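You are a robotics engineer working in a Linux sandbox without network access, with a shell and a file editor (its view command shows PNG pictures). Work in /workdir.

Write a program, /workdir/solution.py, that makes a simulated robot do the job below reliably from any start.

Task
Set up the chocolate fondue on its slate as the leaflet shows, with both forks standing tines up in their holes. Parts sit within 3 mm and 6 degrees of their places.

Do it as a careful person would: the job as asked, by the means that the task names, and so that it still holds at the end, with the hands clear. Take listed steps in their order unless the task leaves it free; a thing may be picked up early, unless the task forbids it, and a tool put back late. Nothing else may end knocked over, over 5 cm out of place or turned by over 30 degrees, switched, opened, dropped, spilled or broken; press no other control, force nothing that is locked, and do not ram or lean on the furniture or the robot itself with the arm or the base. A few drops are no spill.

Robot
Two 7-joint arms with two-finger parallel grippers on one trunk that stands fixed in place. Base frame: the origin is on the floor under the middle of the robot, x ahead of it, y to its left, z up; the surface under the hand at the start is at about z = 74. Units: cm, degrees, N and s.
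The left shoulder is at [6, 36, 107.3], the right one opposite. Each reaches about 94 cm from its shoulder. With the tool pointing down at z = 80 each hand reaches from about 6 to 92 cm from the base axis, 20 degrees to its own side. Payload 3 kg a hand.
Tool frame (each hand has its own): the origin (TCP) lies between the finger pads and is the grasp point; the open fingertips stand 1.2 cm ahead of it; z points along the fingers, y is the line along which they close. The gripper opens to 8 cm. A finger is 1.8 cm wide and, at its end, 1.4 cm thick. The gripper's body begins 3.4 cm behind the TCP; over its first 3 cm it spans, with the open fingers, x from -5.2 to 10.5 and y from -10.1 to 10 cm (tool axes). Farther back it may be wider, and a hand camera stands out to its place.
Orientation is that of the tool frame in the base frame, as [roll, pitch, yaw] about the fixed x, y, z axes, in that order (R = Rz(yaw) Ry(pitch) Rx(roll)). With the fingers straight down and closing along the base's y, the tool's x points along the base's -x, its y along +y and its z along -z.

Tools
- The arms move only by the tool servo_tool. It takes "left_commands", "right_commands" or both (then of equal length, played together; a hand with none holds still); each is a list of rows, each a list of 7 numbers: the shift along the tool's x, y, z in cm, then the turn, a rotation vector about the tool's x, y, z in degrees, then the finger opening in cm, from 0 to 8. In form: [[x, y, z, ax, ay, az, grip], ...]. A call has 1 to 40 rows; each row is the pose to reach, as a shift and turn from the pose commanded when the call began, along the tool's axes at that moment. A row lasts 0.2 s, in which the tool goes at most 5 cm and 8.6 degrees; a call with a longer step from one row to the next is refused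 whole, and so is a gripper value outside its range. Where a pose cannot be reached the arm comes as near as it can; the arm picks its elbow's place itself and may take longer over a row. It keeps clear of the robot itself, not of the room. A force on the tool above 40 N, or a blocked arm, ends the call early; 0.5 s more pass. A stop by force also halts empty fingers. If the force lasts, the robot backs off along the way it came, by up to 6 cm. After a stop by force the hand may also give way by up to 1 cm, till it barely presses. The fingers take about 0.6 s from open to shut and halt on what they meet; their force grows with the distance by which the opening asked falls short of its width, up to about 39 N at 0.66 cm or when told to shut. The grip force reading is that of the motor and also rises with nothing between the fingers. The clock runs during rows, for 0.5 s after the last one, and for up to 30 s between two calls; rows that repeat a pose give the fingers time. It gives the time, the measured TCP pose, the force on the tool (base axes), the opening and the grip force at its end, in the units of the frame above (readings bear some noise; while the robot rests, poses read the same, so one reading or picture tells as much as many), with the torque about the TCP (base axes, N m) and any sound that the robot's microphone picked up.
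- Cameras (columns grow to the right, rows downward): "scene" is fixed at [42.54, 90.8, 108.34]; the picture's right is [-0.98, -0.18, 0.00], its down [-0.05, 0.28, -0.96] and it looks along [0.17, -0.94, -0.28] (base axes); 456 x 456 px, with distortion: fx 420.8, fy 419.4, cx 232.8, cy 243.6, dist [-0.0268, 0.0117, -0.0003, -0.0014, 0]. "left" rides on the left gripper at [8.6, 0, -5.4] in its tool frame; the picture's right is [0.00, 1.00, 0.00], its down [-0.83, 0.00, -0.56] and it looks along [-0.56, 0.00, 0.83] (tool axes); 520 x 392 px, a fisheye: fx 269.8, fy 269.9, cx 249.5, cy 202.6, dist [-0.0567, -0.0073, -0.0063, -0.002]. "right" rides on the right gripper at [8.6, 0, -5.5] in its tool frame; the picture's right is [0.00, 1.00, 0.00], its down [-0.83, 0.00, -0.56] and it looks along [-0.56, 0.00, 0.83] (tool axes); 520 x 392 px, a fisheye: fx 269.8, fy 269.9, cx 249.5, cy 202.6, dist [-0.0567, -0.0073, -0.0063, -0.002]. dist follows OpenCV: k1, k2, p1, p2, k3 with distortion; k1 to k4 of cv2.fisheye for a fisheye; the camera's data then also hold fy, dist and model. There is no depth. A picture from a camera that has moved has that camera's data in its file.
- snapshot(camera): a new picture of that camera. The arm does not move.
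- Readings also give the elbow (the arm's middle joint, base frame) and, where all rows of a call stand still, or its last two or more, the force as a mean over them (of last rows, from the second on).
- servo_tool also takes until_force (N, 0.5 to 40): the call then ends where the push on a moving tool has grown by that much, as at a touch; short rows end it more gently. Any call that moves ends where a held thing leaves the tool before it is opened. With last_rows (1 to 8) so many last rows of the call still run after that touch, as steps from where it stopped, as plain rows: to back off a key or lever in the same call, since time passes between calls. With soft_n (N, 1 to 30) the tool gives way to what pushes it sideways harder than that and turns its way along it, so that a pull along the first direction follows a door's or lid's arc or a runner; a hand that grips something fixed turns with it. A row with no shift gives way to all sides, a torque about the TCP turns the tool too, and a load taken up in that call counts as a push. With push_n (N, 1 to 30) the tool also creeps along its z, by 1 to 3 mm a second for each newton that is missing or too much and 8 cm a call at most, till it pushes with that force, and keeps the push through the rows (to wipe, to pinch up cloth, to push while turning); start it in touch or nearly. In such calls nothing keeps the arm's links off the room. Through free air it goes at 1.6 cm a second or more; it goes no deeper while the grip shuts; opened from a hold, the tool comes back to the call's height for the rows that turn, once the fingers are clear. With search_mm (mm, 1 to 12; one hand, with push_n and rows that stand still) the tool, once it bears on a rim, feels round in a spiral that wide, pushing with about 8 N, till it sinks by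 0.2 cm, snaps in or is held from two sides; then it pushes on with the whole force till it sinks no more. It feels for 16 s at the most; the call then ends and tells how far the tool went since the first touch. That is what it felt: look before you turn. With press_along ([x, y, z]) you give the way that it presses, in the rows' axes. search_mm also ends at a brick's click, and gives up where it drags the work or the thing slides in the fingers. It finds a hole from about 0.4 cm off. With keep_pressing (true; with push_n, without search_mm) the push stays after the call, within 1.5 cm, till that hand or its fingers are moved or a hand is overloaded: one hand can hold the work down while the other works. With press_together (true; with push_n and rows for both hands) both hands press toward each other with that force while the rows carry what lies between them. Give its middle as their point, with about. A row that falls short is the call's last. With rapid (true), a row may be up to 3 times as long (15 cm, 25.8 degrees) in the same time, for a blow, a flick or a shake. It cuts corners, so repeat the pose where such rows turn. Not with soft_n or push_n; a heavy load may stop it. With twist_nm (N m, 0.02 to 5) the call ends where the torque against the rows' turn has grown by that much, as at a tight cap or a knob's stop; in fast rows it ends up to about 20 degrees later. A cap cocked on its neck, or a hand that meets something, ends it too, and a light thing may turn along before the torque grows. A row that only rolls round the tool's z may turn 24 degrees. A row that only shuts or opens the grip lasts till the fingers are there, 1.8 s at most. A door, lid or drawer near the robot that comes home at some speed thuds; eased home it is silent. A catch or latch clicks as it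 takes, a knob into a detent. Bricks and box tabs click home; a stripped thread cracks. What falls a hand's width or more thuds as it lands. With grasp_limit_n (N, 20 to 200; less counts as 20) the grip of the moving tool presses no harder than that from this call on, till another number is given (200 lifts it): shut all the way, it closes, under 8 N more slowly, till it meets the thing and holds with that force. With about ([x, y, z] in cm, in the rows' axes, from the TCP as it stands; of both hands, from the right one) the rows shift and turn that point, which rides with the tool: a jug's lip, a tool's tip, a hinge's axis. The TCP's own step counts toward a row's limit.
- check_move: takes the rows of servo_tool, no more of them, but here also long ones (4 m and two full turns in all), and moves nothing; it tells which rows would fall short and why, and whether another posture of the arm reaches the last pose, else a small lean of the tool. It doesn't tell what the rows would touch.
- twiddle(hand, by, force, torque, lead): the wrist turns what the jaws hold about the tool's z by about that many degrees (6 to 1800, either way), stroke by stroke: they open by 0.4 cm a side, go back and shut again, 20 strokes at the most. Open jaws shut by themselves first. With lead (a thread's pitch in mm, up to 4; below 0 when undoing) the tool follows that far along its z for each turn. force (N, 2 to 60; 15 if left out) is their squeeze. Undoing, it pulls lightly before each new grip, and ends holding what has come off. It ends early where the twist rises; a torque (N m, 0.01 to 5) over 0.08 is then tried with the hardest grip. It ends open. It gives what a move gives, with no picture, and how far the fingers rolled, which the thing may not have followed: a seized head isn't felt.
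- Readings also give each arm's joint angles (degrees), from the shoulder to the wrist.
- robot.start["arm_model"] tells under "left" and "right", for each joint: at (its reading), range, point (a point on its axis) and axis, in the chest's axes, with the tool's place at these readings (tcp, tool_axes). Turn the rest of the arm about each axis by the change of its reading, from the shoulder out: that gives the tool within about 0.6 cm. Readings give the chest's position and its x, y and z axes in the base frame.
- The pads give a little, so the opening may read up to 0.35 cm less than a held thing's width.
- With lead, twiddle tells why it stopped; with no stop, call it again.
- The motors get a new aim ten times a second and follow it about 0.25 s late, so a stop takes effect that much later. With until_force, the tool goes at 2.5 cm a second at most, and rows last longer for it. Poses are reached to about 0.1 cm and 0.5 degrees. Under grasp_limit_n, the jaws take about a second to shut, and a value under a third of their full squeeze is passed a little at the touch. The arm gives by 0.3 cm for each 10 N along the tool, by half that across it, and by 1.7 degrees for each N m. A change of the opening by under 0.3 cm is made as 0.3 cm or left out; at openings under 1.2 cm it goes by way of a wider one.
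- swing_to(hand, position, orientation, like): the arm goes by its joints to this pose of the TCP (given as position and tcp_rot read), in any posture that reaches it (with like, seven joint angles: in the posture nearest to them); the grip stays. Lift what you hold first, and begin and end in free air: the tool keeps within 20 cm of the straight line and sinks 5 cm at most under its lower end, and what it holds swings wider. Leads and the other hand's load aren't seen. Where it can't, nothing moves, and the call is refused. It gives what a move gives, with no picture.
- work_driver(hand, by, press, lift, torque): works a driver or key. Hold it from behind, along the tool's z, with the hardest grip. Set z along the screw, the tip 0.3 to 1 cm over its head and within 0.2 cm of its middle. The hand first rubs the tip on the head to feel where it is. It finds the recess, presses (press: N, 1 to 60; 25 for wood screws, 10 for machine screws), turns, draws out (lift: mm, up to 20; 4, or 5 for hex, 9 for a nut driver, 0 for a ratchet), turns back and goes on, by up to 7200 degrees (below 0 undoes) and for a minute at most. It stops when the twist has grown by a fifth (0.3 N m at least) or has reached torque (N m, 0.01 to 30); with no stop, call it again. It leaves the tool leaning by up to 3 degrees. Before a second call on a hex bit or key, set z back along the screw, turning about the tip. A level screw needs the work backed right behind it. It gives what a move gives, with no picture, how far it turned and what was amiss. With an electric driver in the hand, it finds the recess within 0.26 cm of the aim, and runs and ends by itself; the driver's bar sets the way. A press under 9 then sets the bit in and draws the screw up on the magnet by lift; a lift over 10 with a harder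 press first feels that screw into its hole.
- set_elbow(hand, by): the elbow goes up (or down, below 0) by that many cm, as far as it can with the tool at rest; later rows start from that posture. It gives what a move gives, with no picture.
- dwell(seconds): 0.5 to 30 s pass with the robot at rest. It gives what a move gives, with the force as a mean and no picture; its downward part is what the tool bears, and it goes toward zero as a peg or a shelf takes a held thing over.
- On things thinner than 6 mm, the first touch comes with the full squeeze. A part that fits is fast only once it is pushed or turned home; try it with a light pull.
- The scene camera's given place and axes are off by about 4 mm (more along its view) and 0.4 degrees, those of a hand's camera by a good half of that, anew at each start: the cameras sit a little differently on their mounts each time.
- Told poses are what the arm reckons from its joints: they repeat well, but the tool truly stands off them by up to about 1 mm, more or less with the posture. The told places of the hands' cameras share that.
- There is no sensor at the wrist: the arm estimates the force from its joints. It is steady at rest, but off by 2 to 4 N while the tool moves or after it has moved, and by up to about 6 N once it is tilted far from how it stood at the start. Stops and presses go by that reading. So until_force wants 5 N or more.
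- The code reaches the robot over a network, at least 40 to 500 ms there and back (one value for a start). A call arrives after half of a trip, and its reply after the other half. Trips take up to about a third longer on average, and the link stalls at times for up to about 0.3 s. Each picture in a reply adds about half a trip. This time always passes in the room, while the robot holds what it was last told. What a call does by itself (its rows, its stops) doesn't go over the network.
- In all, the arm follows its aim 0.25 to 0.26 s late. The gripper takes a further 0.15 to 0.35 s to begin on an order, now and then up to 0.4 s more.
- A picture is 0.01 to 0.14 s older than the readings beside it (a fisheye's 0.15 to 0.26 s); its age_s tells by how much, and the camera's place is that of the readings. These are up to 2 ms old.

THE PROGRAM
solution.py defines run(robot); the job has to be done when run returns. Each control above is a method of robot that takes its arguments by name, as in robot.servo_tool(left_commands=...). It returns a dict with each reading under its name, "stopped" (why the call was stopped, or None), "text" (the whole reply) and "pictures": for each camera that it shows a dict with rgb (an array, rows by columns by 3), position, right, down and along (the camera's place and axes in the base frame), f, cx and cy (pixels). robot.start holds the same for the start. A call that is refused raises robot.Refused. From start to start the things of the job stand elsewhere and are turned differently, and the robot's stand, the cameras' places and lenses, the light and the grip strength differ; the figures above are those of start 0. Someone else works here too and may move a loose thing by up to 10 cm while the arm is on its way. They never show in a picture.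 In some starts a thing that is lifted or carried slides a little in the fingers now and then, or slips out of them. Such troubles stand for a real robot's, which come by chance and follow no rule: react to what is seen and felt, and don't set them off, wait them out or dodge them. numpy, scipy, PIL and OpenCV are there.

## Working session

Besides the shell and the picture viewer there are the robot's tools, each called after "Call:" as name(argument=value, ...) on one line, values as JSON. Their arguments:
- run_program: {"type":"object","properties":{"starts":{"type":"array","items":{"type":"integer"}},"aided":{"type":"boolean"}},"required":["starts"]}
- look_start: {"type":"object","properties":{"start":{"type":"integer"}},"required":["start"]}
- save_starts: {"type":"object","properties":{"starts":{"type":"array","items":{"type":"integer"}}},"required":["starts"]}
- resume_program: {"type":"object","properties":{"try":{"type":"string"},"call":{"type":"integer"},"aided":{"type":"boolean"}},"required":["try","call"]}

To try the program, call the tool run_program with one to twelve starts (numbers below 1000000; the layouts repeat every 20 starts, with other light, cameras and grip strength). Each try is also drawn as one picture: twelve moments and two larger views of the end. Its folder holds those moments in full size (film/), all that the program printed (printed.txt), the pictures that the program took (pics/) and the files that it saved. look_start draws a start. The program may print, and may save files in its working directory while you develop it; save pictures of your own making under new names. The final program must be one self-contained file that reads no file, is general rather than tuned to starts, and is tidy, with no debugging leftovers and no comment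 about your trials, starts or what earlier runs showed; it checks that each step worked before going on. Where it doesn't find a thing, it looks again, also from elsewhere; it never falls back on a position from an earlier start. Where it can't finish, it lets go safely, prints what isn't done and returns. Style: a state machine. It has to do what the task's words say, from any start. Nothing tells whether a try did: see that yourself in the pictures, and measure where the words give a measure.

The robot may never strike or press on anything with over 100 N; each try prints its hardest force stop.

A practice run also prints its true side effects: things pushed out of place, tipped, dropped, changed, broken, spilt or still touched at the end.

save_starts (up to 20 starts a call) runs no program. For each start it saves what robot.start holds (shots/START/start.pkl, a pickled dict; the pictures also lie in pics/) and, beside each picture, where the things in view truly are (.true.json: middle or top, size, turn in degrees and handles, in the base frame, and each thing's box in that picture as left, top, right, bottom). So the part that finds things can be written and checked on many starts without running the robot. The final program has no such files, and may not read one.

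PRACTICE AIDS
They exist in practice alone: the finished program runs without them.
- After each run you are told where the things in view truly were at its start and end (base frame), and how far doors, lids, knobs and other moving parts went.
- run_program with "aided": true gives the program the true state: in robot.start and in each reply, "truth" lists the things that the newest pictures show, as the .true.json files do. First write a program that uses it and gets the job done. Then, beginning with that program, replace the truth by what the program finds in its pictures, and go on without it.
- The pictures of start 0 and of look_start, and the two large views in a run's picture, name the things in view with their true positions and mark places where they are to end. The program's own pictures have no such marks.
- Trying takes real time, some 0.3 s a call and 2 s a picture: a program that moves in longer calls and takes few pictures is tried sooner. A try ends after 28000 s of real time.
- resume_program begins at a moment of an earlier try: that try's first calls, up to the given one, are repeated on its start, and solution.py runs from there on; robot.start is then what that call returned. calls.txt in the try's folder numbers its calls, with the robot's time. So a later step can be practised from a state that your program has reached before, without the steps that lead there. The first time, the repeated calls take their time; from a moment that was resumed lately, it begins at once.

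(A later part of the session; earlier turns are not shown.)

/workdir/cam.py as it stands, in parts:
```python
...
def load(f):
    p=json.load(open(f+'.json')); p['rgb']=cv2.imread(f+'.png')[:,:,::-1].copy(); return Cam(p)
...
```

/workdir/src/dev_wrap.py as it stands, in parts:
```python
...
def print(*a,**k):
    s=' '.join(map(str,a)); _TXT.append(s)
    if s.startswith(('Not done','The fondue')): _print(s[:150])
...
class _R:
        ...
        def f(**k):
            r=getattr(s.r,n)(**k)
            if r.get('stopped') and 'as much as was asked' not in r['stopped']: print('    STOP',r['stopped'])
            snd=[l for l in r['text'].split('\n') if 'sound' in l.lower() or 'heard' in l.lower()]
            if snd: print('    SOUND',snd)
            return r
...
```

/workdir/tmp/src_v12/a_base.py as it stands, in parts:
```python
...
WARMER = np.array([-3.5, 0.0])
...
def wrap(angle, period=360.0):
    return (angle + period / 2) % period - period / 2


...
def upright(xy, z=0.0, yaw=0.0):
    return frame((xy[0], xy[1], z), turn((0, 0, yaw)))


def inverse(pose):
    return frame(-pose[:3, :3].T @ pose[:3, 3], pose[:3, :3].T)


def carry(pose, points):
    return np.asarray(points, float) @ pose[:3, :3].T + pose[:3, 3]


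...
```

```bash
cd /workdir && cat > chk.py <<'P'
exec(open('dv.py').read())
import glob,sys
for d in sorted(sum([glob.glob(f'runs/{a}*') for a in sys.argv[1:]],[])):
    try: L=pickle.load(open(d+'/log.pkl','rb'))
    except: continue
    out=''
    for e in L[::-1]:
        T=(e['truth']['things'] if isinstance(e['truth'],dict) else e['truth']) or []
        g=lambda n:[t for t in T if t['name'].endswith(n)]
        if g('slate') and g('pot'): break
    s=g('slate')[0]; S=upright(s['centre'],0,s['yaw']); p=g('pot')[0]
    c=carry(upright(p['centre'],0,p['yaw']),(0,2.6,0)); err=carry(inverse(S),c)[:2]-WARMER
    if p['centre'][2]>84: print(d[5:],'pot err',err,'yaw',wrap(p['yaw']-s['yaw']),'tilt',p['tilt'],'forks yaw',[wrap(f['yaw']-s['yaw'],180) for f in g('fork')],[f['tilt'] for f in g('fork')])
P
python chk.py 008 009 010 012 014 015; python an.py 015 | cut -c1-170; awk '/^choose ring/,/^choose pot/' runs/015_start140/dev.txt | cut -c1-150
```

```text
008_start101 pot err [-0.24  0.12] yaw 0.0 tilt 0 forks yaw [0.0, -16.0] [0, 45]
008_start103 pot err [-0.12 -0.19] yaw 1.0 tilt 0 forks yaw [0.0, 0.0] [0, 0]
008_start104 pot err [ 0.2  -0.14] yaw -2.0 tilt 0 forks yaw [0.0, 1.0] [0, 0]
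008_start105 pot err [0.09 0.02] yaw 1.0 tilt 0 forks yaw [0.0, 0.0] [0, 0]
008_start106 pot err [ 0.03 -0.03] yaw 4.0 tilt 0 forks yaw [0.0, 0.0] [0, 0]
008_start107 pot err [0.11 0.1 ] yaw 0.0 tilt 0 forks yaw [0.0, -38.0] [0, 65]
008_start108 pot err [-0.02  0.03] yaw 0.0 tilt 0 forks yaw [1.0, 0.0] [0, 0]
008_start109 pot err [ 0.05 -0.12] yaw 1.0 tilt 0 forks yaw [0.0, 0.0] [0, 0]
009_start111 pot err [ 0.04 -0.03] yaw -1.0 tilt 0 forks yaw [-1.0, -1.0] [0, 0]
009_start113 pot err [ 0.12 -0.08] yaw 0.0 tilt 0 forks yaw [0.0, 0.0] [0, 0]
009_start116 pot err [-0.09 -0.04] yaw 1.0 tilt 0 forks yaw [0.0, -1.0] [0, 0]
009_start118 pot err [-0.01 -0.22] yaw -1.0 tilt 0 forks yaw [-1.0, 0.0] [0, 0]
009_start119 pot err [0.01 0.12] yaw 0.0 tilt 0 forks yaw [0.0, 0.0] [0, 0]
009_start120 pot err [0.06 0.07] yaw -1.0 tilt 0 forks yaw [0.0, -1.0] [0, 0]
009_start122 pot err [-0.07 -0.07] yaw 0.0 tilt 0 forks yaw [0.0, 0.0] [0, 0]
010_start110 pot err [-0.05 -0.06] yaw 0.0 tilt 0 forks yaw [0.0, 0.0] [0, 0]
010_start112 pot err [ 0.01 -0.02] yaw -2.0 tilt 0 forks yaw [-1.0, -1.0] [0, 0]
010_start114 pot err [-0.03 -0.12] yaw 0.0 tilt 0 forks yaw [0.0, 0.0] [0, 0]
010_start115 pot err [-0.05 -0.  ] yaw 1.0 tilt 0 forks yaw [0.0, 0.0] [0, 0]
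010_start117 pot err [-0.07 -0.04] yaw -2.0 tilt 0 forks yaw [0.0, 0.0] [0, 0]
012_start1 pot err [-0.07  0.06] yaw -1.0 tilt 0 forks yaw [1.0, -10.0] [0, 90]
012_start2 pot err [0.04 0.01] yaw 0.0 tilt 0 forks yaw [0.0, 0.0] [0, 0]
012_start3 pot err [-0.02 -0.06] yaw 0.0 tilt 0 forks yaw [-21.0, 0.0] [90, 0]
012_start6 pot err [0.03 0.05] yaw 0.0 tilt 0 forks yaw [71.0, 76.0] [90, 0]
012_start7 pot err [ 0.04 -0.11] yaw 0.0 tilt 0 forks yaw [0.0, -25.0] [0, 90]
014_start10 pot err [ 0.05 -0.06] yaw 0.0 tilt 0 forks yaw [0.0, 0.0] [0, 0]
014_start11 pot err [ 0.08 -0.07] yaw 0.0 tilt 0 forks yaw [-1.0, 6.0] [0, 98]
014_start12 pot err [ 0.01 -0.01] yaw 0.0 tilt 0 forks yaw [0.0, -1.0] [0, 0]
014_start13 pot err [-0.06  0.  ] yaw -7.0 tilt 0 forks yaw [-1.0, -4.0] [1, 90]
014_start4 pot err [ 0.19 -0.02] yaw 0.0 tilt 0 forks yaw [0.0, 0.0] [0, 0]
015_start131 pot err [ 0.04 -0.16] yaw 0.0 tilt 0 forks yaw [0.0, 0.0] [0, 0]
015_start132 pot err [-0.1   0.07] yaw -2.0 tilt 0 forks yaw [0.0, -1.0] [0, 0]
015_start133 pot err [-0.06  0.06] yaw 0.0 tilt 0 forks yaw [0.0, 0.0] [0, 0]
015_start134 pot err [0.03 0.  ] yaw 0.0 tilt 0 forks yaw [0.0, -1.0] [0, 0]
015_start135 pot err [0.01 0.1 ] yaw 2.0 tilt 0 forks yaw [0.0, 0.0] [0, 0]
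015_start136 pot err [-0.15 -0.04] yaw 0.0 tilt 0 forks yaw [0.0, -1.0] [0, 0]
015_start137 pot err [-0.07 -0.04] yaw -2.0 tilt 0 forks yaw [-1.0, 0.0] [0, 0]
015_start138 pot err [ 0.1  -0.15] yaw -2.0 tilt 0 forks yaw [0.0, 1.0] [0, 0]
015_start139 pot err [0.06 0.12] yaw -1.0 tilt 0 forks yaw [-1.0, -1.0] [0, 0]
015_start140 pot err [0.11 0.03] yaw -7.0 tilt 0 forks yaw [0.0, -1.0] [0, 0]
015_start141 pot err [-0.03 -0.03] yaw -1.0 tilt 0 forks yaw [0.0, 0.0] [0, 0]
015_start142 pot err [0.04 0.01] yaw 0.0 tilt 0 forks yaw [0.0, 0.0] [0, 0]
== runs/015_start131 67 pics; lowers 9
    insert leg 2 t153.2 | lower True [ 0.02 -0.03  1.2 ] -> [-0.01  0.01  0.77] [0.1, 0.0, -1.9]
    [48] lift pot true offset in tool [-0.31  0.07 -0.01] tilt 1 w 0.39
== runs/015_start132 67 pics; lowers 9
    insert leg 2 t157.2 | lower True [0.01 0.02 1.19] -> [-0.01  0.01  0.74] [-0.2, -2.7, -0.9]
== runs/015_start133 77 pics; lowers 14
    insert leg 2 t177.5 | lower True [-0.01  0.03  1.17] -> [-0.03  0.02  0.81] [-0.3, 0.3, -1.0]
    insert leg 2 t177.5 | lower True [-0.03  0.02  0.81] -> [0.   0.02 0.78] [-0.6, 0.3, -1.3]
    feel leg 2 t186.8 | lower True [-1.01 -0.77  1.98] -> [-1.   -0.77  0.9 ] [0.3, 0.6, 0.5]
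    feel leg 2 t186.8 | slid -0.02
    approach ring t270.4 | TROUBLE the ring isn't where it was
    search ring t287.5 | LOCATE ring 3 0.68 510 [49.91 28.58 73.94] [ 0.   -0.01  1.  ]
    search ring t287.5 | truth [([49.8, 28.5, 74.5], 25.0, 0)]
    insert fork 2 t492.8 | lower True [0.06 0.05 1.62] -> [0.08 0.07 1.37] [0.9, -3.4, -0.1]
    insert fork 2 t492.8 | lower True [0.08 0.07 1.37] -> [0.05 0.05 1.37] [2.4, -2.4, -1.8]
    feel fork 2 t506.8 | lower True [-1.16  0.68  3.1 ] -> [-1.14  0.71  1.38] [1.1, -2.8, -0.6]
    feel fork 2 t506.8 | slid -0.02
    [48] lift ring true offset in tool [-0.07  0.07  0.79] tilt 3 w 2.77
== runs/015_start134 69 pics; lowers 11
    insert fork 1 t390.6 | lower True [0.1  0.06 1.7 ] -> [0.09 0.09 1.42] [1.2, 0.2, -1.5]
    insert fork 1 t390.6 | lower True [0.09 0.09 1.42] -> [0.07 0.14 1.42] [0.9, 0.8, -1.2]
    feel fork 1 t404.9 | lower True [-0.98 -0.3   3.12] -> [-0.97 -0.25  1.45] [0.6, -0.4, 0.4]
    feel fork 1 t404.9 | slid 0.04
== runs/015_start135 67 pics; lowers 8
== runs/015_start136 83 pics; lowers 12
    align pot t360.0 | SETBACK the slate isn't where it was
    align pot t365.6 | SETBACK the slate isn't where it was
    align pot t371.2 | SETBACK the slate isn't where it was
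    align pot t376.9 | SETBACK the slate isn't where it was
    align pot t382.6 | SETBACK the slate isn't where it was
    align pot t388.1 | SETBACK the slate isn't where it was
    put_back pot t388.1 | lower True [19.86 14.49 -6.23] -> [19.85 14.41 -8.35] [0.6, 0.2, -2.4]
    check pot t407.8 | TROUBLE the pot doesn't sit as it should
    insert fork 1 t492.9 | lower True [0.02 0.07 1.63] -> [0.01 0.01 1.42] [0.7, 1.1, 0.7]
    insert fork 1 t492.9 | lower True [0.01 0.01 1.42] -> [-0.04 -0.03  1.38] [-0.6, 1.0, 0.3]
    feel fork 1 t506.6 | lower True [ 0.01 -1.    3.07] -> [ 0.07 -1.03  1.41] [0.3, 0.5, 0.6]
    feel fork 1 t506.6 | slid 0.01
== runs/015_start137 72 pics; lowers 12
    approach ring t221.7 | TROUBLE the ring has moved
    insert fork 2 t390.1 | lower True [-0.01  0.01  1.67] -> [ 0.08 -0.06  1.4 ] [-1.5, 2.1, -0.4]
    insert fork 2 t390.1 | lower True [ 0.08 -0.06  1.4 ] -> [ 0.04 -0.03  1.35] [-1.1, 0.3, -0.7]
    feel fork 2 t398.3 | lower True [-1.12  0.05  3.04] -> [-1.09  0.04  1.37] [-0.1, 0.2, -0.3]
    feel fork 2 t398.3 | slid -0.01
    insert fork 2 t405.1 | lower True [-0.   -0.02  1.71] -> [-0.03 -0.03  1.21] [0.6, 1.2, -1.2]
== runs/015_start138 70 pics; lowers 12
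    insert leg 1 t119.7 | lower True [ 0.03 -0.02  1.14] -> [ 0.05 -0.04  0.81] [1.1, -0.2, -0.9]
    insert leg 1 t119.7 | lower True [ 0.05 -0.04  0.81] -> [ 0.04 -0.04  0.79] [1.1, -0.7, -1.3]
    feel leg 1 t126.3 | lower True [1.21 0.02 2.01] -> [1.25 0.11 0.92] [0.7, 0.3, -0.3]
    feel leg 1 t126.3 | slid 0.01
    insert leg 3 t226.6 | lower True [ 0.01 -0.02  1.13] -> [-0.01 -0.04  0.78] [0.9, -0.7, 0.8]
    [51] align pot true offset in tool [-0.32  0.07  0.03] tilt 0 w 0.38
== runs/015_start139 67 pics; lowers 10
    feel leg 2 t173.4 | lower True [-0.74 -0.69  3.12] -> [-0.7  -0.74  0.9 ] [-0.6, 1.7, 0.5]
    feel leg 2 t173.4 | slid 1.63
    insert leg 2 t181.2 | lower True [-0.05  0.03  1.14] -> [-0.01  0.06  0.8 ] [0.2, 0.3, -1.1]
    [25] lift leg true offset in tool [ 0.6  -0.02  1.62] tilt 0 w 1.33
== runs/015_start140 67 pics; lowers 8
    [48] lift pot true offset in tool [ 0.19 -0.21 -0.01] tilt 1 w 0.58
== runs/015_start141 70 pics; lowers 8
    approach pot t265.2 | TROUBLE the pot has moved
    [12] align candle true offset in tool [0.31 0.   0.37] tilt 3 w 3.65
    [42] align ring true offset in tool [0.24 0.08 0.03] tilt 0 w 2.83
== runs/015_start142 74 pics; lowers 9
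    insert leg 1 t127.2 | lower True [-0.01 -0.01  1.11] -> [-0.01  0.    0.78] [-0.5, 0.2, 0.1]
    carry leg 2 t165.1 | STOP stopped in row 5 (right hand): the held thing left the tool; the commanded pose is now the measured one
    carry leg 2 t165.1 | SETBACK stopped in row 5 (right hand): the held thing left the tool; the commanded pose is now the measured on
    search leg 2 t173.3 | LOCATE leg 3 0.85 193 [ 63.72 -17.49  75.71] [-0. -0.  1.]
    search leg 2 t173.3 | truth [([63.7, -17.6, 79.6], -108.0, 0), ([62.2, -23.0, 79.6], -106.0, 0), ([68.7, 2.7, 79.0], -34.0, 0)]
choose ring t280.2
    plan pot left [68.38 29.23 74.  ] [5.72 0.   0.  ] [-122.44    0.      0.  ] 0.4
sight pot t280.2
    [44] measure_base slate s0.90/163 [ 0.02  0.06  0.02 -0.01 -0.01  0.01]
approach pot t286.3
    [45] relocate pot* s0.79/142 [-0.33  0.11  0.    0.    0.    0.36]
    [46] relocate pot* s0.89/94 [ 0.06 -0.    0.    0.    0.    1.34]
    [47] relocate pot* s0.70/88 [-0.03  0.02  0.    0.    0.    2.96]
grasp pot t305.0
    width 0.58
lift pot t313.7
    [48] measure_hold pot s0.79/80 [-0.14  0.01 -0.1  -0.54 -0.13  0.  ]
    [48] measure_hold pot* s0.76/80 [-0.12 -0.01 -0.13 -0.78 -0.1   0.  ]
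carry pot t315.8
align pot t325.8
    [49] measure_hold pot s0.74/77 [-0.09 -0.01 -0.   -0.36 -0.07  0.  ]
    [49] measure_hold pot* s0.74/77 [-0.09 -0.01 -0.01 -0.36 -0.07  0.  ]
    [49] measure_base slate s0.76/144 [ 0.   -0.03  0.01 -0.   -0.   -0.04]
    [50] measure_hold pot s0.67/77 [-0.11 -0.01 -0.02 -0.16 -0.04 -0.  ]
    [50] measure_hold pot* s0.67/77 [-0.11 -0.02 -0.03 -0.19 -0.04 -0.  ]
    [50] measure_base slate s0.79/139 [-0.01 -0.02  0.01  0.   -0.   -0.08]
insert pot t328.4
    lower True [0.09 0.04 0.95] -> [ 0.01  0.02 -0.02] [1.6, 0.2, -0.6]
release pot t338.9
check pot t342.8
    [51] measure_base slate s0.79/136 [-0.02 -0.01  0.    0.   -0.   -0.03]
    [51] check pot s0.92/105 [ 0.07  0.03  0.01 -0.09 -0.05  0.02]
    truth [([64.7, 9.2, 85.2], -39.0, 0, [82.3, 88.0])] [66.21 11.25 82.3 ]
choose pot t342.8
```

```bash
cd /workdir && ls && wc -l src/*.py && cat build.sh && cat src/a_base.py
```

```text
an.py
build.sh
cab.py
cam.py
chk.py
dv.py
edge.py
lib0.py
ls1.py
ls2.py
ls3.py
mc1.py
mc2.py
mont.py
ov.py
pics
rim.py
rt.py
runs
shots
show.py
solution.py
src
start0
sub.py
t1.py
t10.py
t11.py
t12.py
t13.py
t14.py
t15.py
t16.py
t17.py
t18.py
t19.py
t2.py
t20.py
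t21.py
t22.py
t23.py
t24.py
t25.py
t26.py
t27.py
t28.py
t3.py
t4.py
t5.py
t6.py
t7.py
t8.py
t9.py
tmp
tune.py
v.py
why.py
  125 src/a_base.py
  179 src/b_arm.py
  228 src/c_plan.py
  359 src/d_view.py
   62 src/dev_mech.py
   10 src/dev_truth.py
   88 src/dev_wrap.py
  261 src/e_find.py
  582 src/f_job.py
 1894 total
#!/bin/bash
cd /workdir; python - "$@" <<'P'
import sys
parts=[open(f'src/{f}.py').read().strip('\n') for f in ['a_base','b_arm','c_plan','d_view','e_find','f_job']+(['dev_wrap'] if 'dev' in sys.argv else [])]
open('solution.py','w').write('\n\n\n'.join(parts)+'\n')
P
python -c "import solution" && python -m pyflakes solution.py 2>/dev/null | head
"""Sets up the chocolate fondue on its slate, in the order of the leaflet.

Steps: candle into the recess, three legs into their bushes, ring onto the legs, pot onto the ring (handle
square to the slate, as in the leaflet's view from above), two forks tines up into their holes.
Every part is found with the hand cameras by fitting its outline, and is measured again in the fingers
before it is put down. Units: cm, degrees, N.
"""
from collections import Counter
from dataclasses import dataclass, replace
from enum import Enum, auto
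from functools import cached_property
from itertools import product

import cv2
import numpy as np
from scipy.ndimage import map_coordinates
from scipy.optimize import least_squares
from scipy.spatial import KDTree
from scipy.spatial.transform import Rotation

# ---------------------------------------------------------------------------------------------- the kit

TABLE = 74.0

SLATE_HALF, SLATE_HEIGHT = (10.5, 7.0), 2.0
WARMER = np.array([-3.5, 0.0])
RECESS_RADIUS, RECESS_DEPTH = 2.0, 0.6
PEG_CIRCLE = [4.6 * np.array([np.cos(a), np.sin(a)]) for a in np.radians([60, 180, 300])]
LEG_HOLES = [WARMER + offset for offset in PEG_CIRCLE]
FORK_HOLES = [np.array([8.3, 3.5]), np.array([8.3, -3.5])]
LEG_BUSH, FORK_BUSH = (0.46, 0.68), (0.59, 0.80)

HOLDER_HALF, HOLDER_HEIGHT = (4.5, 7.5), 2.6
LEG_SLOTS = [np.array([0.0, -5.5]), np.array([-2.8, 0.0]), np.array([2.8, 0.0])]
FORK_SLOTS = [np.array([-2.8, 5.5]), np.array([2.8, 5.5])]

CANDLE_RADIUS, CANDLE_HEIGHT = 1.9, 1.85
LEG_RADIUS, LEG_LENGTH, PEG_RADIUS, PEG_LENGTH = 0.7, 7.8, 0.44, 0.9
RING_OUTER, RING_INNER, RING_HOLE, RING_HEIGHT = 5.8, 3.0, 0.5, 1.0
POT_RADIUS, POT_WALL, POT_HEIGHT, POT_FOOT = 5.0, 0.4, 5.7, 0.7
POT_HANDLE_END, POT_HANDLE_HEIGHT = 10.2, 4.45
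FORK_LENGTH, FORK_HANDLE, FORK_RADIUS, FORK_SINK = 16.2, 6.7, 0.53, 1.4

# ---------------------------------------------------------------------------------------------- frames

UP = np.array([0.0, 0.0, 1.0])
FINGERS_DOWN = np.diag([-1.0, 1.0, -1.0])


def unit(v):
    return v / (np.linalg.norm(v, axis=-1, keepdims=True) + 1e-12)


def wrap(angle, period=360.0):
    return (angle + period / 2) % period - period / 2


def turn(vector):
    """Rotation matrix of a rotation vector in degrees."""
    return cv2.Rodrigues(np.radians(np.asarray(vector, float)))[0]


def frame(position=(0, 0, 0), rotation=None):
    pose = np.eye(4)
    pose[:3, 3] = position
    if rotation is not None:
        pose[:3, :3] = rotation
    return pose


def upright(xy, z=0.0, yaw=0.0):
    return frame((xy[0], xy[1], z), turn((0, 0, yaw)))


def inverse(pose):
    return frame(-pose[:3, :3].T @ pose[:3, 3], pose[:3, :3].T)


def carry(pose, points):
    return np.asarray(points, float) @ pose[:3, :3].T + pose[:3, 3]


def shifted(pose, shift):
    return frame(pose[:3, 3] + shift, pose[:3, :3])


def at_height(pose, z):
    return shifted(pose, UP * (z - pose[2, 3]))


def yaw_of(pose):
    return np.degrees(np.arctan2(pose[1, 0], pose[0, 0]))


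def tilt_of(pose):
    return np.degrees(np.arccos(np.clip(pose[2, 2], -1, 1)))


def apart(a, b):
    """Level distance between the origins of two poses."""
    return np.linalg.norm(a[:2, 3] - b[:2, 3])


def gap_between(a, b):
    """Distance and angle between two poses."""
    step = inverse(a) @ b
    return np.linalg.norm(step[:3, 3]), np.degrees(Rotation.from_matrix(step[:3, :3]).magnitude())


def tool_pose(position, yaw=0.0, lean=0.0, roll=0.0):
    """Fingers down, the camera looking toward yaw; a positive lean points the fingers that way too."""
    return frame(position, turn((0, 0, yaw)) @ turn((0, -lean, 0)) @ turn((roll, 0, 0)) @ FINGERS_DOWN)


def tool_angles(pose):
    m = pose[:3, :3] @ FINGERS_DOWN
    return np.degrees([np.arctan2(m[1, 0], m[0, 0]), np.arcsin(np.clip(m[2, 0], -1, 1)),
                       np.arctan2(m[2, 1], m[2, 2])])


def circle(radius, z, count, centre=(0, 0)):
    a = np.linspace(0, 2 * np.pi, count, endpoint=False)
    return np.c_[centre[0] + radius * np.cos(a), centre[1] + radius * np.sin(a), np.full(count, float(z))]
```

```bash
cd /workdir && cat src/f_job.py | head -420
```

```text
# ---------------------------------------------------------------------------------------------- the job

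RING_SEAT = SLATE_HEIGHT + LEG_LENGTH - 2 * PEG_LENGTH


@dataclass(eq=False)
class Thing:
    """A thing and its pose, kept relative to what it rides on: the holder, the slate, an arm or nothing."""
    kind: str
    base: object = None
    offset: np.ndarray = None
    seat: object = None
    done: bool = False
    lost: bool = False

    @property
    def known(self):
        return not self.lost and getattr(self.base, "known", True)

    @property
    def pose(self):
        return self.base.pose @ self.offset if self.base else self.offset

    def put(self, pose, base=None):
        self.base, self.offset = base, inverse(base.pose) @ pose if base else pose
        self.seat, self.done, self.lost = None, False, False


@dataclass(eq=False)
class Seat:
    """A place for a kind of part on the slate or in the holder, and how deep the part sinks in there."""
    name: str
    kind: str
    base: Thing
    offset: np.ndarray
    sink: float

    @property
    def pose(self):
        return self.base.pose @ self.offset


def leaflet(slate):
    """The seats on the slate, in the order of the leaflet's steps."""
    return [Seat("candle", "candle", slate, upright(WARMER, SLATE_HEIGHT - RECESS_DEPTH), RECESS_DEPTH),
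            *[Seat(f"leg {n}", "leg", slate, upright(hole, SLATE_HEIGHT - PEG_LENGTH), PEG_LENGTH)
              for n, hole in enumerate(LEG_HOLES, 1)],
            Seat("ring", "ring", slate, upright(WARMER, RING_SEAT), PEG_LENGTH),
            Seat("pot", "pot", slate, upright(WARMER, RING_SEAT + RING_HEIGHT - POT_FOOT), POT_FOOT),
            *[Seat(f"fork {n}", "fork", slate, upright(hole, SLATE_HEIGHT - FORK_SINK), FORK_SINK)
              for n, hole in enumerate(FORK_HOLES, 1)]]


def slots(holder):
    return [Seat("slot", kind, holder, upright(hole, HOLDER_HEIGHT - sink), sink)
            for kind, holes, sink in (("leg", LEG_SLOTS, PEG_LENGTH), ("fork", FORK_SLOTS, FORK_SINK)) for hole in holes]


class Reach(Enum):
    """How well it is known how far a part reaches below the fingers."""
    AS_GRASPED = auto()
    DOUBTFUL = auto()
    FELT = auto()


class State(Enum):
    LOOK_AROUND = auto()
    CALIBRATE = auto()
    CHOOSE = auto()
    SIGHT = auto()
    APPROACH = auto()
    GRASP = auto()
    LIFT = auto()
    CARRY = auto()
    ALIGN = auto()
    FEEL = auto()
    INSERT = auto()
    RELEASE = auto()
    CHECK = auto()
    INSPECT = auto()
    RECOVER = auto()
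    SEARCH = auto()
    PUT_BACK = auto()
    GIVE_UP = auto()
    PARK = auto()
    END = auto()


MOST_ATTEMPTS = 10
MOST_VISITS = {State.LOOK_AROUND: 4, State.ALIGN: 14, State.RECOVER: 5, State.SEARCH: 4}
LOOKOUTS = [("left", (50, 20, 110), 0), ("right", (50, -16, 110), 0), ("left", (66, 14, 108), 0),
            ("right", (66, -14, 108), 0), ("left", (54, 22, 104), -50), ("right", (48, 0, 104), 50)]
MERIT = {"slate": 1.1, "holder": 1.3, "ring": 1.0, "pot": 0.8, "candle": 1.35}
HOVER = {"candle": 2.8, "leg": 4.5, "ring": 2.4, "pot": 3.4, "fork": 4.6}
LONGEST_SLIDE = {"candle": 0.9, "leg": 2.8, "ring": 0.8, "pot": 1.9, "fork": 3.0}
PERIOD = {"candle": 1, "leg": 1, "ring": 120, "pot": 360, "fork": 180}
END_OVER_END = frame(UP * LEG_LENGTH, turn((180, 0, 0)))
NEARBY = level_offsets(0.9, 0.15, 4.5)
SWINGS = offset_grid(None, None, None, None, (8, 0.4), None)
NUDGES = [(0, 0), (0, 0), (0.1, 0), (-0.1, 0), (0, 0.1), (0, -0.1), (0, 0), (0.18, 0), (-0.18, 0)]

# Spreads expected in x, y, z and the turns about them.
IN_HAND = {"candle": (0.06, 0.05, 0.03, 1.0, 1.0, 0), "leg": (0.08, 0.08, 0.03, 0.5, 0.4, 0),
           "ring": (0.1, 0.07, 0.1, 1.5, 1.0, 2.0), "pot": (0.1, 0.07, 0.12, 1.5, 0.7, 3.0),
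           "fork": (0.08, 0.1, 0.03, 0.7, 0.4, 0)}
HELD_SIDEWAYS = (0.2, 0.08, 0.1, 0.7, 2.5, 0)
AS_SEEN = (0.5, 0.5, 0.05, 0.1, 0.1, 3.0)
AS_PUT = (0.2, 0.2, 0.2, 2.0, 2.0, 3.0)


class Job:
    """The state machine. Each state is the method of its name, and returns the next state."""

    def __init__(self, robot):
        self.arms = {hand: Arm(robot, hand) for hand in SIDE}
        self.things = [Thing(kind, lost=True) for kind in ("slate", "holder", "pot", "ring", "candle")]
        self.slate, self.holder = self.things[:2]
        self.steps, self.slots = leaflet(self.slate), slots(self.holder)
        self.things += [Thing(slot.kind, self.holder, slot.offset, slot) for slot in self.slots]
        self.clutter = np.zeros((0, 4))
        self.arm = self.arms["left"]
        self.part = self.plan = self.source = self.hold = None
        self.reach, self.slid, self.misses = Reach.AS_GRASPED, 0.0, 0
        self.visits, self.attempts, self.shunned = Counter(), Counter(), []
        self.trouble = ""

    def run(self):
        state = State.LOOK_AROUND
        while state is not State.END:
            self.visits[state] += 1
            if self.visits[state] > MOST_VISITS.get(state, np.inf):
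                state = State.PUT_BACK if self.holding and not self.visits[State.PUT_BACK] else State.GIVE_UP
                continue
            try:
                state = getattr(self, state.name.lower())()
            except Setback as setback:
                self.trouble = str(setback)
                self.shun_plan()
                state = {State.GIVE_UP: State.PARK, State.PARK: State.END}.get(state, State.RECOVER)
        names = ", ".join(step.name for step in self.undone)
        print(f"Not done: {names} ({self.trouble})." if names else "The fondue is set up.")

    # ------------------------------------------------------------------------------------------ what is where

    @property
    def undone(self):
        return [step for step in self.steps if not any(thing.done and thing.seat is step for thing in self.things)]

    @property
    def holding(self):
        return self.part is not None and self.part.base is self.arm

    @property
    def by_tines(self):
        return self.part.kind == "fork" and not self.plan.grasp.sideways

    @property
    def gripped(self):
        """Whether the shut fingers have something between them."""
        return self.arm.width > 0.08

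    @property
    def goal(self):
        """The pose that the part is to get."""
        return self.plan.seat.pose @ upright((0, 0), 0, self.plan.spin)

    def shun_plan(self):
        if self.plan and not any(plan is self.plan for plan in self.shunned):
            self.shunned.append(self.plan)

    def lose(self, thing):
        thing.lost, thing.done = True, False
        self.trouble = f"the {thing.kind} isn't where it was"
        return State.RECOVER

    def placed(self, *but):
        """Kind and pose of the things whose place is known."""
        return [(thing.kind, thing.pose) for thing in self.things if thing.known and thing not in but]

    def obstacles(self, *but):
        return np.vstack([self.clutter, *[body(*thing) for thing in self.placed(*but)]])

    def free_seats(self, part):
        taken = [thing.seat for thing in self.things if thing is not part]
        return [seat for seat in self.steps + self.slots if seat.kind == part.kind and seat not in taken]

    def book(self, part, pose, turn_known):
        """Notes where a part was seen: loose, in a seat, or in its seat as the leaflet wants it."""
        part.put(rested(pose))
        for seat in self.free_seats(part):
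            offset = inverse(seat.pose) @ pose
            if apart(seat.pose, pose) < 0.25 and -0.9 < offset[2, 3] < 0.25 and tilt_of(offset) < 3.5:
                part.put(seat.pose @ upright((0, 0), 0, yaw_of(offset)), seat.base)
                part.seat = seat
                part.done = seat in self.steps and turn_known and abs(wrap(yaw_of(offset), PERIOD[part.kind])) < 4

    def group(self, thing):
        """The outline pieces of a thing and of the rods that stand in it, and the other things, which may hide them."""
        rods = [rod for rod in self.things if rod.base is thing and rod.kind in RODS and not rod.lost]
        return [(thing.kind, np.eye(4))] + [(rod.kind, rod.offset) for rod in rods], self.placed(thing, *rods)

    def relocate(self, view, thing):
        """Measures a thing anew, near its last place or else anywhere on the table. Tells whether it was seen."""
        pieces, others = self.group(thing)
        level = upright(thing.pose[:2, 3], thing.pose[2, 3])
        resting = inverse(level) @ thing.pose
        found = fit([view], [(kind, resting @ offset) for kind, offset in pieces], level, ON_TABLE, others, NEARBY)
        if found.holds(0.5, 20):
            thing.put(best_turn([view], thing.kind, found.pose @ resting, others))
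            return True
        if thing.kind in MERIT:
            found, merit = find(TableMap(view), pieces, others)
            if merit > MERIT[thing.kind]:
                thing.put(found.pose)
                return True
        return False

    def measure_base(self, view):
        """Measures the slate or holder that the seat is on closely, and tells whether it was seen near its last place."""
        base = self.plan.seat.base
        pieces, others = self.group(base)
        found = fit([view], pieces, base.pose, AS_SEEN, others)
        if not found.holds(0.7, 40):
            found = max(found, fit([view], pieces, base.pose, AS_SEEN, others, NEARBY), key=lambda f: f.support)
        if found.holds(0.5, 40):
            base.put(upright(found.pose[:2, 3], TABLE, yaw_of(found.pose)))
        return found.holds(0.5, 40)

    def measure_hold(self, view):
        """Measures how the part sits in the fingers, where it may have slid down or swung."""
        if not self.gripped:
            raise Setback(f"the {self.part.kind} has slipped out")
        kind, others, tool = self.part.kind, self.placed(self.part), inverse(self.hold)
        spread = np.multiply(HELD_SIDEWAYS if self.plan.grasp.sideways else IN_HAND[kind], 3 if self.misses else 1)
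        pivot = upright((0, 0), tool[2, 3], tool_angles(tool)[0])
        pieces, guess = [(kind, inverse(pivot))], self.arm.pose @ self.hold @ pivot
        found = fit([view], pieces, guess, spread, others)
        if self.misses or not found.holds(0.6):
            found = max(found, fit([view], pieces, guess, spread, others, SWINGS), key=lambda f: f.support)
        if self.reach is not Reach.FELT or not found.holds(0.4):
            slides = [frame(-UP * drop) for drop in np.arange(-0.5, max(LONGEST_SLIDE[kind] - self.slid, 0), 0.05)]
            slid = fit([view], pieces, guess, spread + (0, 0, 0.3, 0, 0, 0), others, np.array(slides))
            drop = -(inverse(guess) @ slid.pose)[2, 3]
            if slid.holds(max(found.support + 0.1, 0.45)) and abs(drop) > 0.2:
                found, self.reach, self.slid = slid, Reach.DOUBTFUL, self.slid + drop
                self.hold = inverse(self.arm.pose) @ found.pose @ inverse(pivot)
        if found.holds(0.4):
            self.part.put(found.pose @ inverse(pivot), self.arm)
        elif self.reach is Reach.AS_GRASPED:
            self.reach = Reach.DOUBTFUL

    # ------------------------------------------------------------------------------------------ getting about

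    def travel(self, arm, target):
        """Takes a hand to the target on a way that is clear of all known things. With a part it comes down gently."""
        loaded = self.holding and arm is self.arm
        if loaded:
            load = body(self.part.kind, self.part.offset)
            way, pace = route(arm.hand, arm.aim, target, arm.width, self.obstacles(self.part), load), 0.7
        else:
            way, pace = route(arm.hand, arm.aim, target, max(arm.opening, arm.width), self.obstacles()), 1.0
        if way is None:
            raise Setback("no clear way")
        sinks = loaded and len(way) > 1 and way[-2][2, 3] > target[2, 3] + 1
        if way:
            arm.move(*way[:len(way) - sinks], step=4.0 * pace, angle_step=8.0 * pace)
        if sinks:
            arm.descend(target)

    def withdraw(self, arm):
        if apart(arm.aim, rest(arm.hand)) > 1:
            self.travel(arm, rest(arm.hand))

    def take_turn(self, hand):
        """Gets the other arm out of the way of the one that is to work."""
        self.arm = self.arms[other(hand)]
        self.withdraw(self.arm)
        self.arm = self.arms[hand]

    def first_free(self, poses):
        """The first of the tool poses that the working arm can take with room to spare, or None."""
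        obstacles = self.obstacles()
        return next((pose for pose in poses
                     if burden(self.arm.hand, pose, self.arm.opening, obstacles, least=2.0, ample=2.1) < 3), None)

    def look_from(self, hand, position, yaw):
        self.take_turn(hand)
        self.travel(self.arm, tool_pose(position, yaw))
        return self.arm.look()

    def look_round(self, spot):
        """Pictures of a spot on the table under three turns of the wrist."""
        toward, views = unit((shoulder(self.arm.hand) - spot[:3, 3]) * (1, 1, 0)), []
        for yaw in np.array([-70, 0, 70]) - 25 * SIDE[self.arm.hand]:
            pose = self.first_free(tool_pose((*(spot[:3, 3] + back * toward)[:2], TABLE + rise), yaw)
                                   for back in (4, 8, 12, 16, 20) for rise in (21, 25))
            if pose is not None:
                self.travel(self.arm, pose)
                views.append(self.arm.look())
        return views

    def above_seat(self, gap):
        """The tool pose that holds the part upright at the gap above the mouth of its seat."""
        return shifted(self.goal, UP * (self.plan.seat.sink + gap)) @ inverse(self.part.offset)

    # ------------------------------------------------------------------------------------------ states: getting ready

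    def look_around(self):
        """Finds all that stands on the table, from further lookouts for as long as something is missing."""
        merits, maps = {thing: 0.0 for thing in self.things if thing.lost and thing.kind in MERIT}, []
        for lookout in LOOKOUTS:
            maps.append(TableMap(self.look_from(*lookout)))
            for thing in merits:
                found, merit = find(maps[-1], self.group(thing)[0], [])
                if merit > max(merits[thing], MERIT[thing.kind]):
                    merits[thing] = merit
                    thing.put(found.pose)
            missing = [thing.kind for thing in merits if thing.lost]
            if len(maps) >= 2 and not missing:
                break
        if missing:
            self.trouble = "not found: " + ", ".join(missing)
            return State.GIVE_UP
        if not len(self.clutter):
            self.clutter = np.vstack([cabinet(maps[0], self.slate.pose), *[clutter(m, self.placed()) for m in maps[:2]]])
        return State.CALIBRATE

    def calibrate(self):
        """Finds how each hand's camera sits on its mount."""
        for hand in ("right", "left"):
            if self.arms[hand].mount is None:
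                self.take_turn(hand)
                result = calibrate(self.look_round(self.slate.pose), self.slate.pose, self.placed(self.slate))
                if result is None:
                    return self.lose(self.slate)
                self.arm.mount, self.slate.offset = result
        return State.CHOOSE

    def options(self, part):
        """Ways to deal with a part: (cost, plan, part, its offset). A fallen rod may be stood up in any free seat."""
        hand_costs = {hand: 0.0 if arm is self.arm else 0.7 for hand, arm in self.arms.items()}
        seats = [part.seat] if part.seat in self.steps else self.free_seats(part)
        ends = [np.eye(4), END_OVER_END] if part.kind == "leg" and lies(part.pose) else [np.eye(4)]
        for seat, (flips, end) in product(seats if lies(part.pose) else seats[:1], enumerate(ends)):
            plan = best_plan(part.kind, part.pose @ end, seat, self.obstacles(part), hand_costs, self.shunned)
            if plan:
                cost = plan.cost + 2 * flips + 4 * (seat in self.slots) + 10 * (part.seat is not None)
                yield cost, plan, part, part.offset @ end

    def choose(self):
        """Picks the leaflet's next step, and the part, hand and grasp for it."""
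        if self.slate.lost or self.holder.lost or any(arm.mount is None for arm in self.arms.values()):
            return State.LOOK_AROUND
        if any(thing.lost for thing in self.things):
            return State.SEARCH
        step = next(iter(self.undone), None)
        self.attempts[step] += 1
        if self.attempts[step] > MOST_ATTEMPTS:
            return State.GIVE_UP
        if step is None:
            return State.INSPECT
        if self.attempts[step] == 1:
            self.shunned.clear()
        options = [option for part in self.things if part.kind == step.kind and not part.done
                   for option in self.options(part)]
        if not options:
            self.trouble = f"no hand can get at the {step.kind}"
            return State.GIVE_UP
        _, self.plan, self.part, self.part.offset = min(options, key=lambda option: option[0])
        self.visits.clear()
        self.take_turn(self.plan.hand)
        self.arm.opening = self.plan.grasp.jaws
        wide = step.kind in ("ring", "pot")
        return State.SIGHT if wide or self.attempts[step] > 2 or self.plan.grasp.sideways else State.APPROACH

    def sight(self):
        """Measures the seat from above beforehand, where the part in the hand will hide much of its surroundings."""
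        pose = self.goal @ self.plan.grasp.pose
        above = self.first_free(shifted(pose, UP * rise) for rise in (4, 7, 10))
        self.travel(self.arm, shifted(pose, UP * 4) if above is None else above)
        if not self.measure_base(self.arm.look()):
            return self.lose(self.plan.seat.base)
        return State.APPROACH

    # ------------------------------------------------------------------------------------------ states: one part

    def approach(self):
        """Comes down onto the part in stages and looks at it at each, since it may be moved meanwhile."""
        arm, anchor, grasp = self.arm, self.part.base or self.part, self.plan.grasp.pose
        pick, hover = self.part.pose @ grasp, HOVER[self.part.kind]
        high = self.first_free(at_height(pick, z) for z in np.arange(CRUISE, pick[2, 3] + hover + 3, -3))
        rises = [hover, 0.0] if high is None else [high[2, 3] - pick[2, 3], hover, 0.0]
        self.travel(arm, shifted(pick, UP * rises[0]))
        for rise in rises:
            if rise < rises[0]:
                arm.descend(shifted(pick, UP * rise))
            if not self.relocate(arm.look(), anchor):
                return self.lose(anchor)
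            distance, angle = gap_between(pick, self.part.pose @ grasp)
            if distance > (1.5 if rise else 0.4) or angle > 10:
                self.trouble = f"the {anchor.kind} has moved"
                return State.RECOVER
            pick = self.part.pose @ grasp
        return State.GRASP

    def grasp(self):
        arm, part = self.arm, self.part
        arm.settle(part.pose @ self.plan.grasp.pose)
        arm.grip(0.0, grasp_limit_n=20 if part.kind == "candle" else 200)
        if abs(arm.width - self.plan.grasp.width) > min(0.6 * self.plan.grasp.width, 0.3):
            if self.by_tines and self.gripped:
                part.offset = part.offset @ upright((0, 0), 0, 60)
            else:
                self.lose(part)
            raise Setback(f"the fingers missed the {part.kind}")
        self.source = replace(part)
        in_hand = inverse(arm.pose) @ part.pose
        self.hold = shifted(in_hand, (0, -(in_hand @ self.plan.grasp.pose)[1, 3], 0))
        part.put(arm.pose @ self.hold, arm)
        self.reach = Reach.DOUBTFUL if self.plan.grasp.sideways else Reach.AS_GRASPED
```

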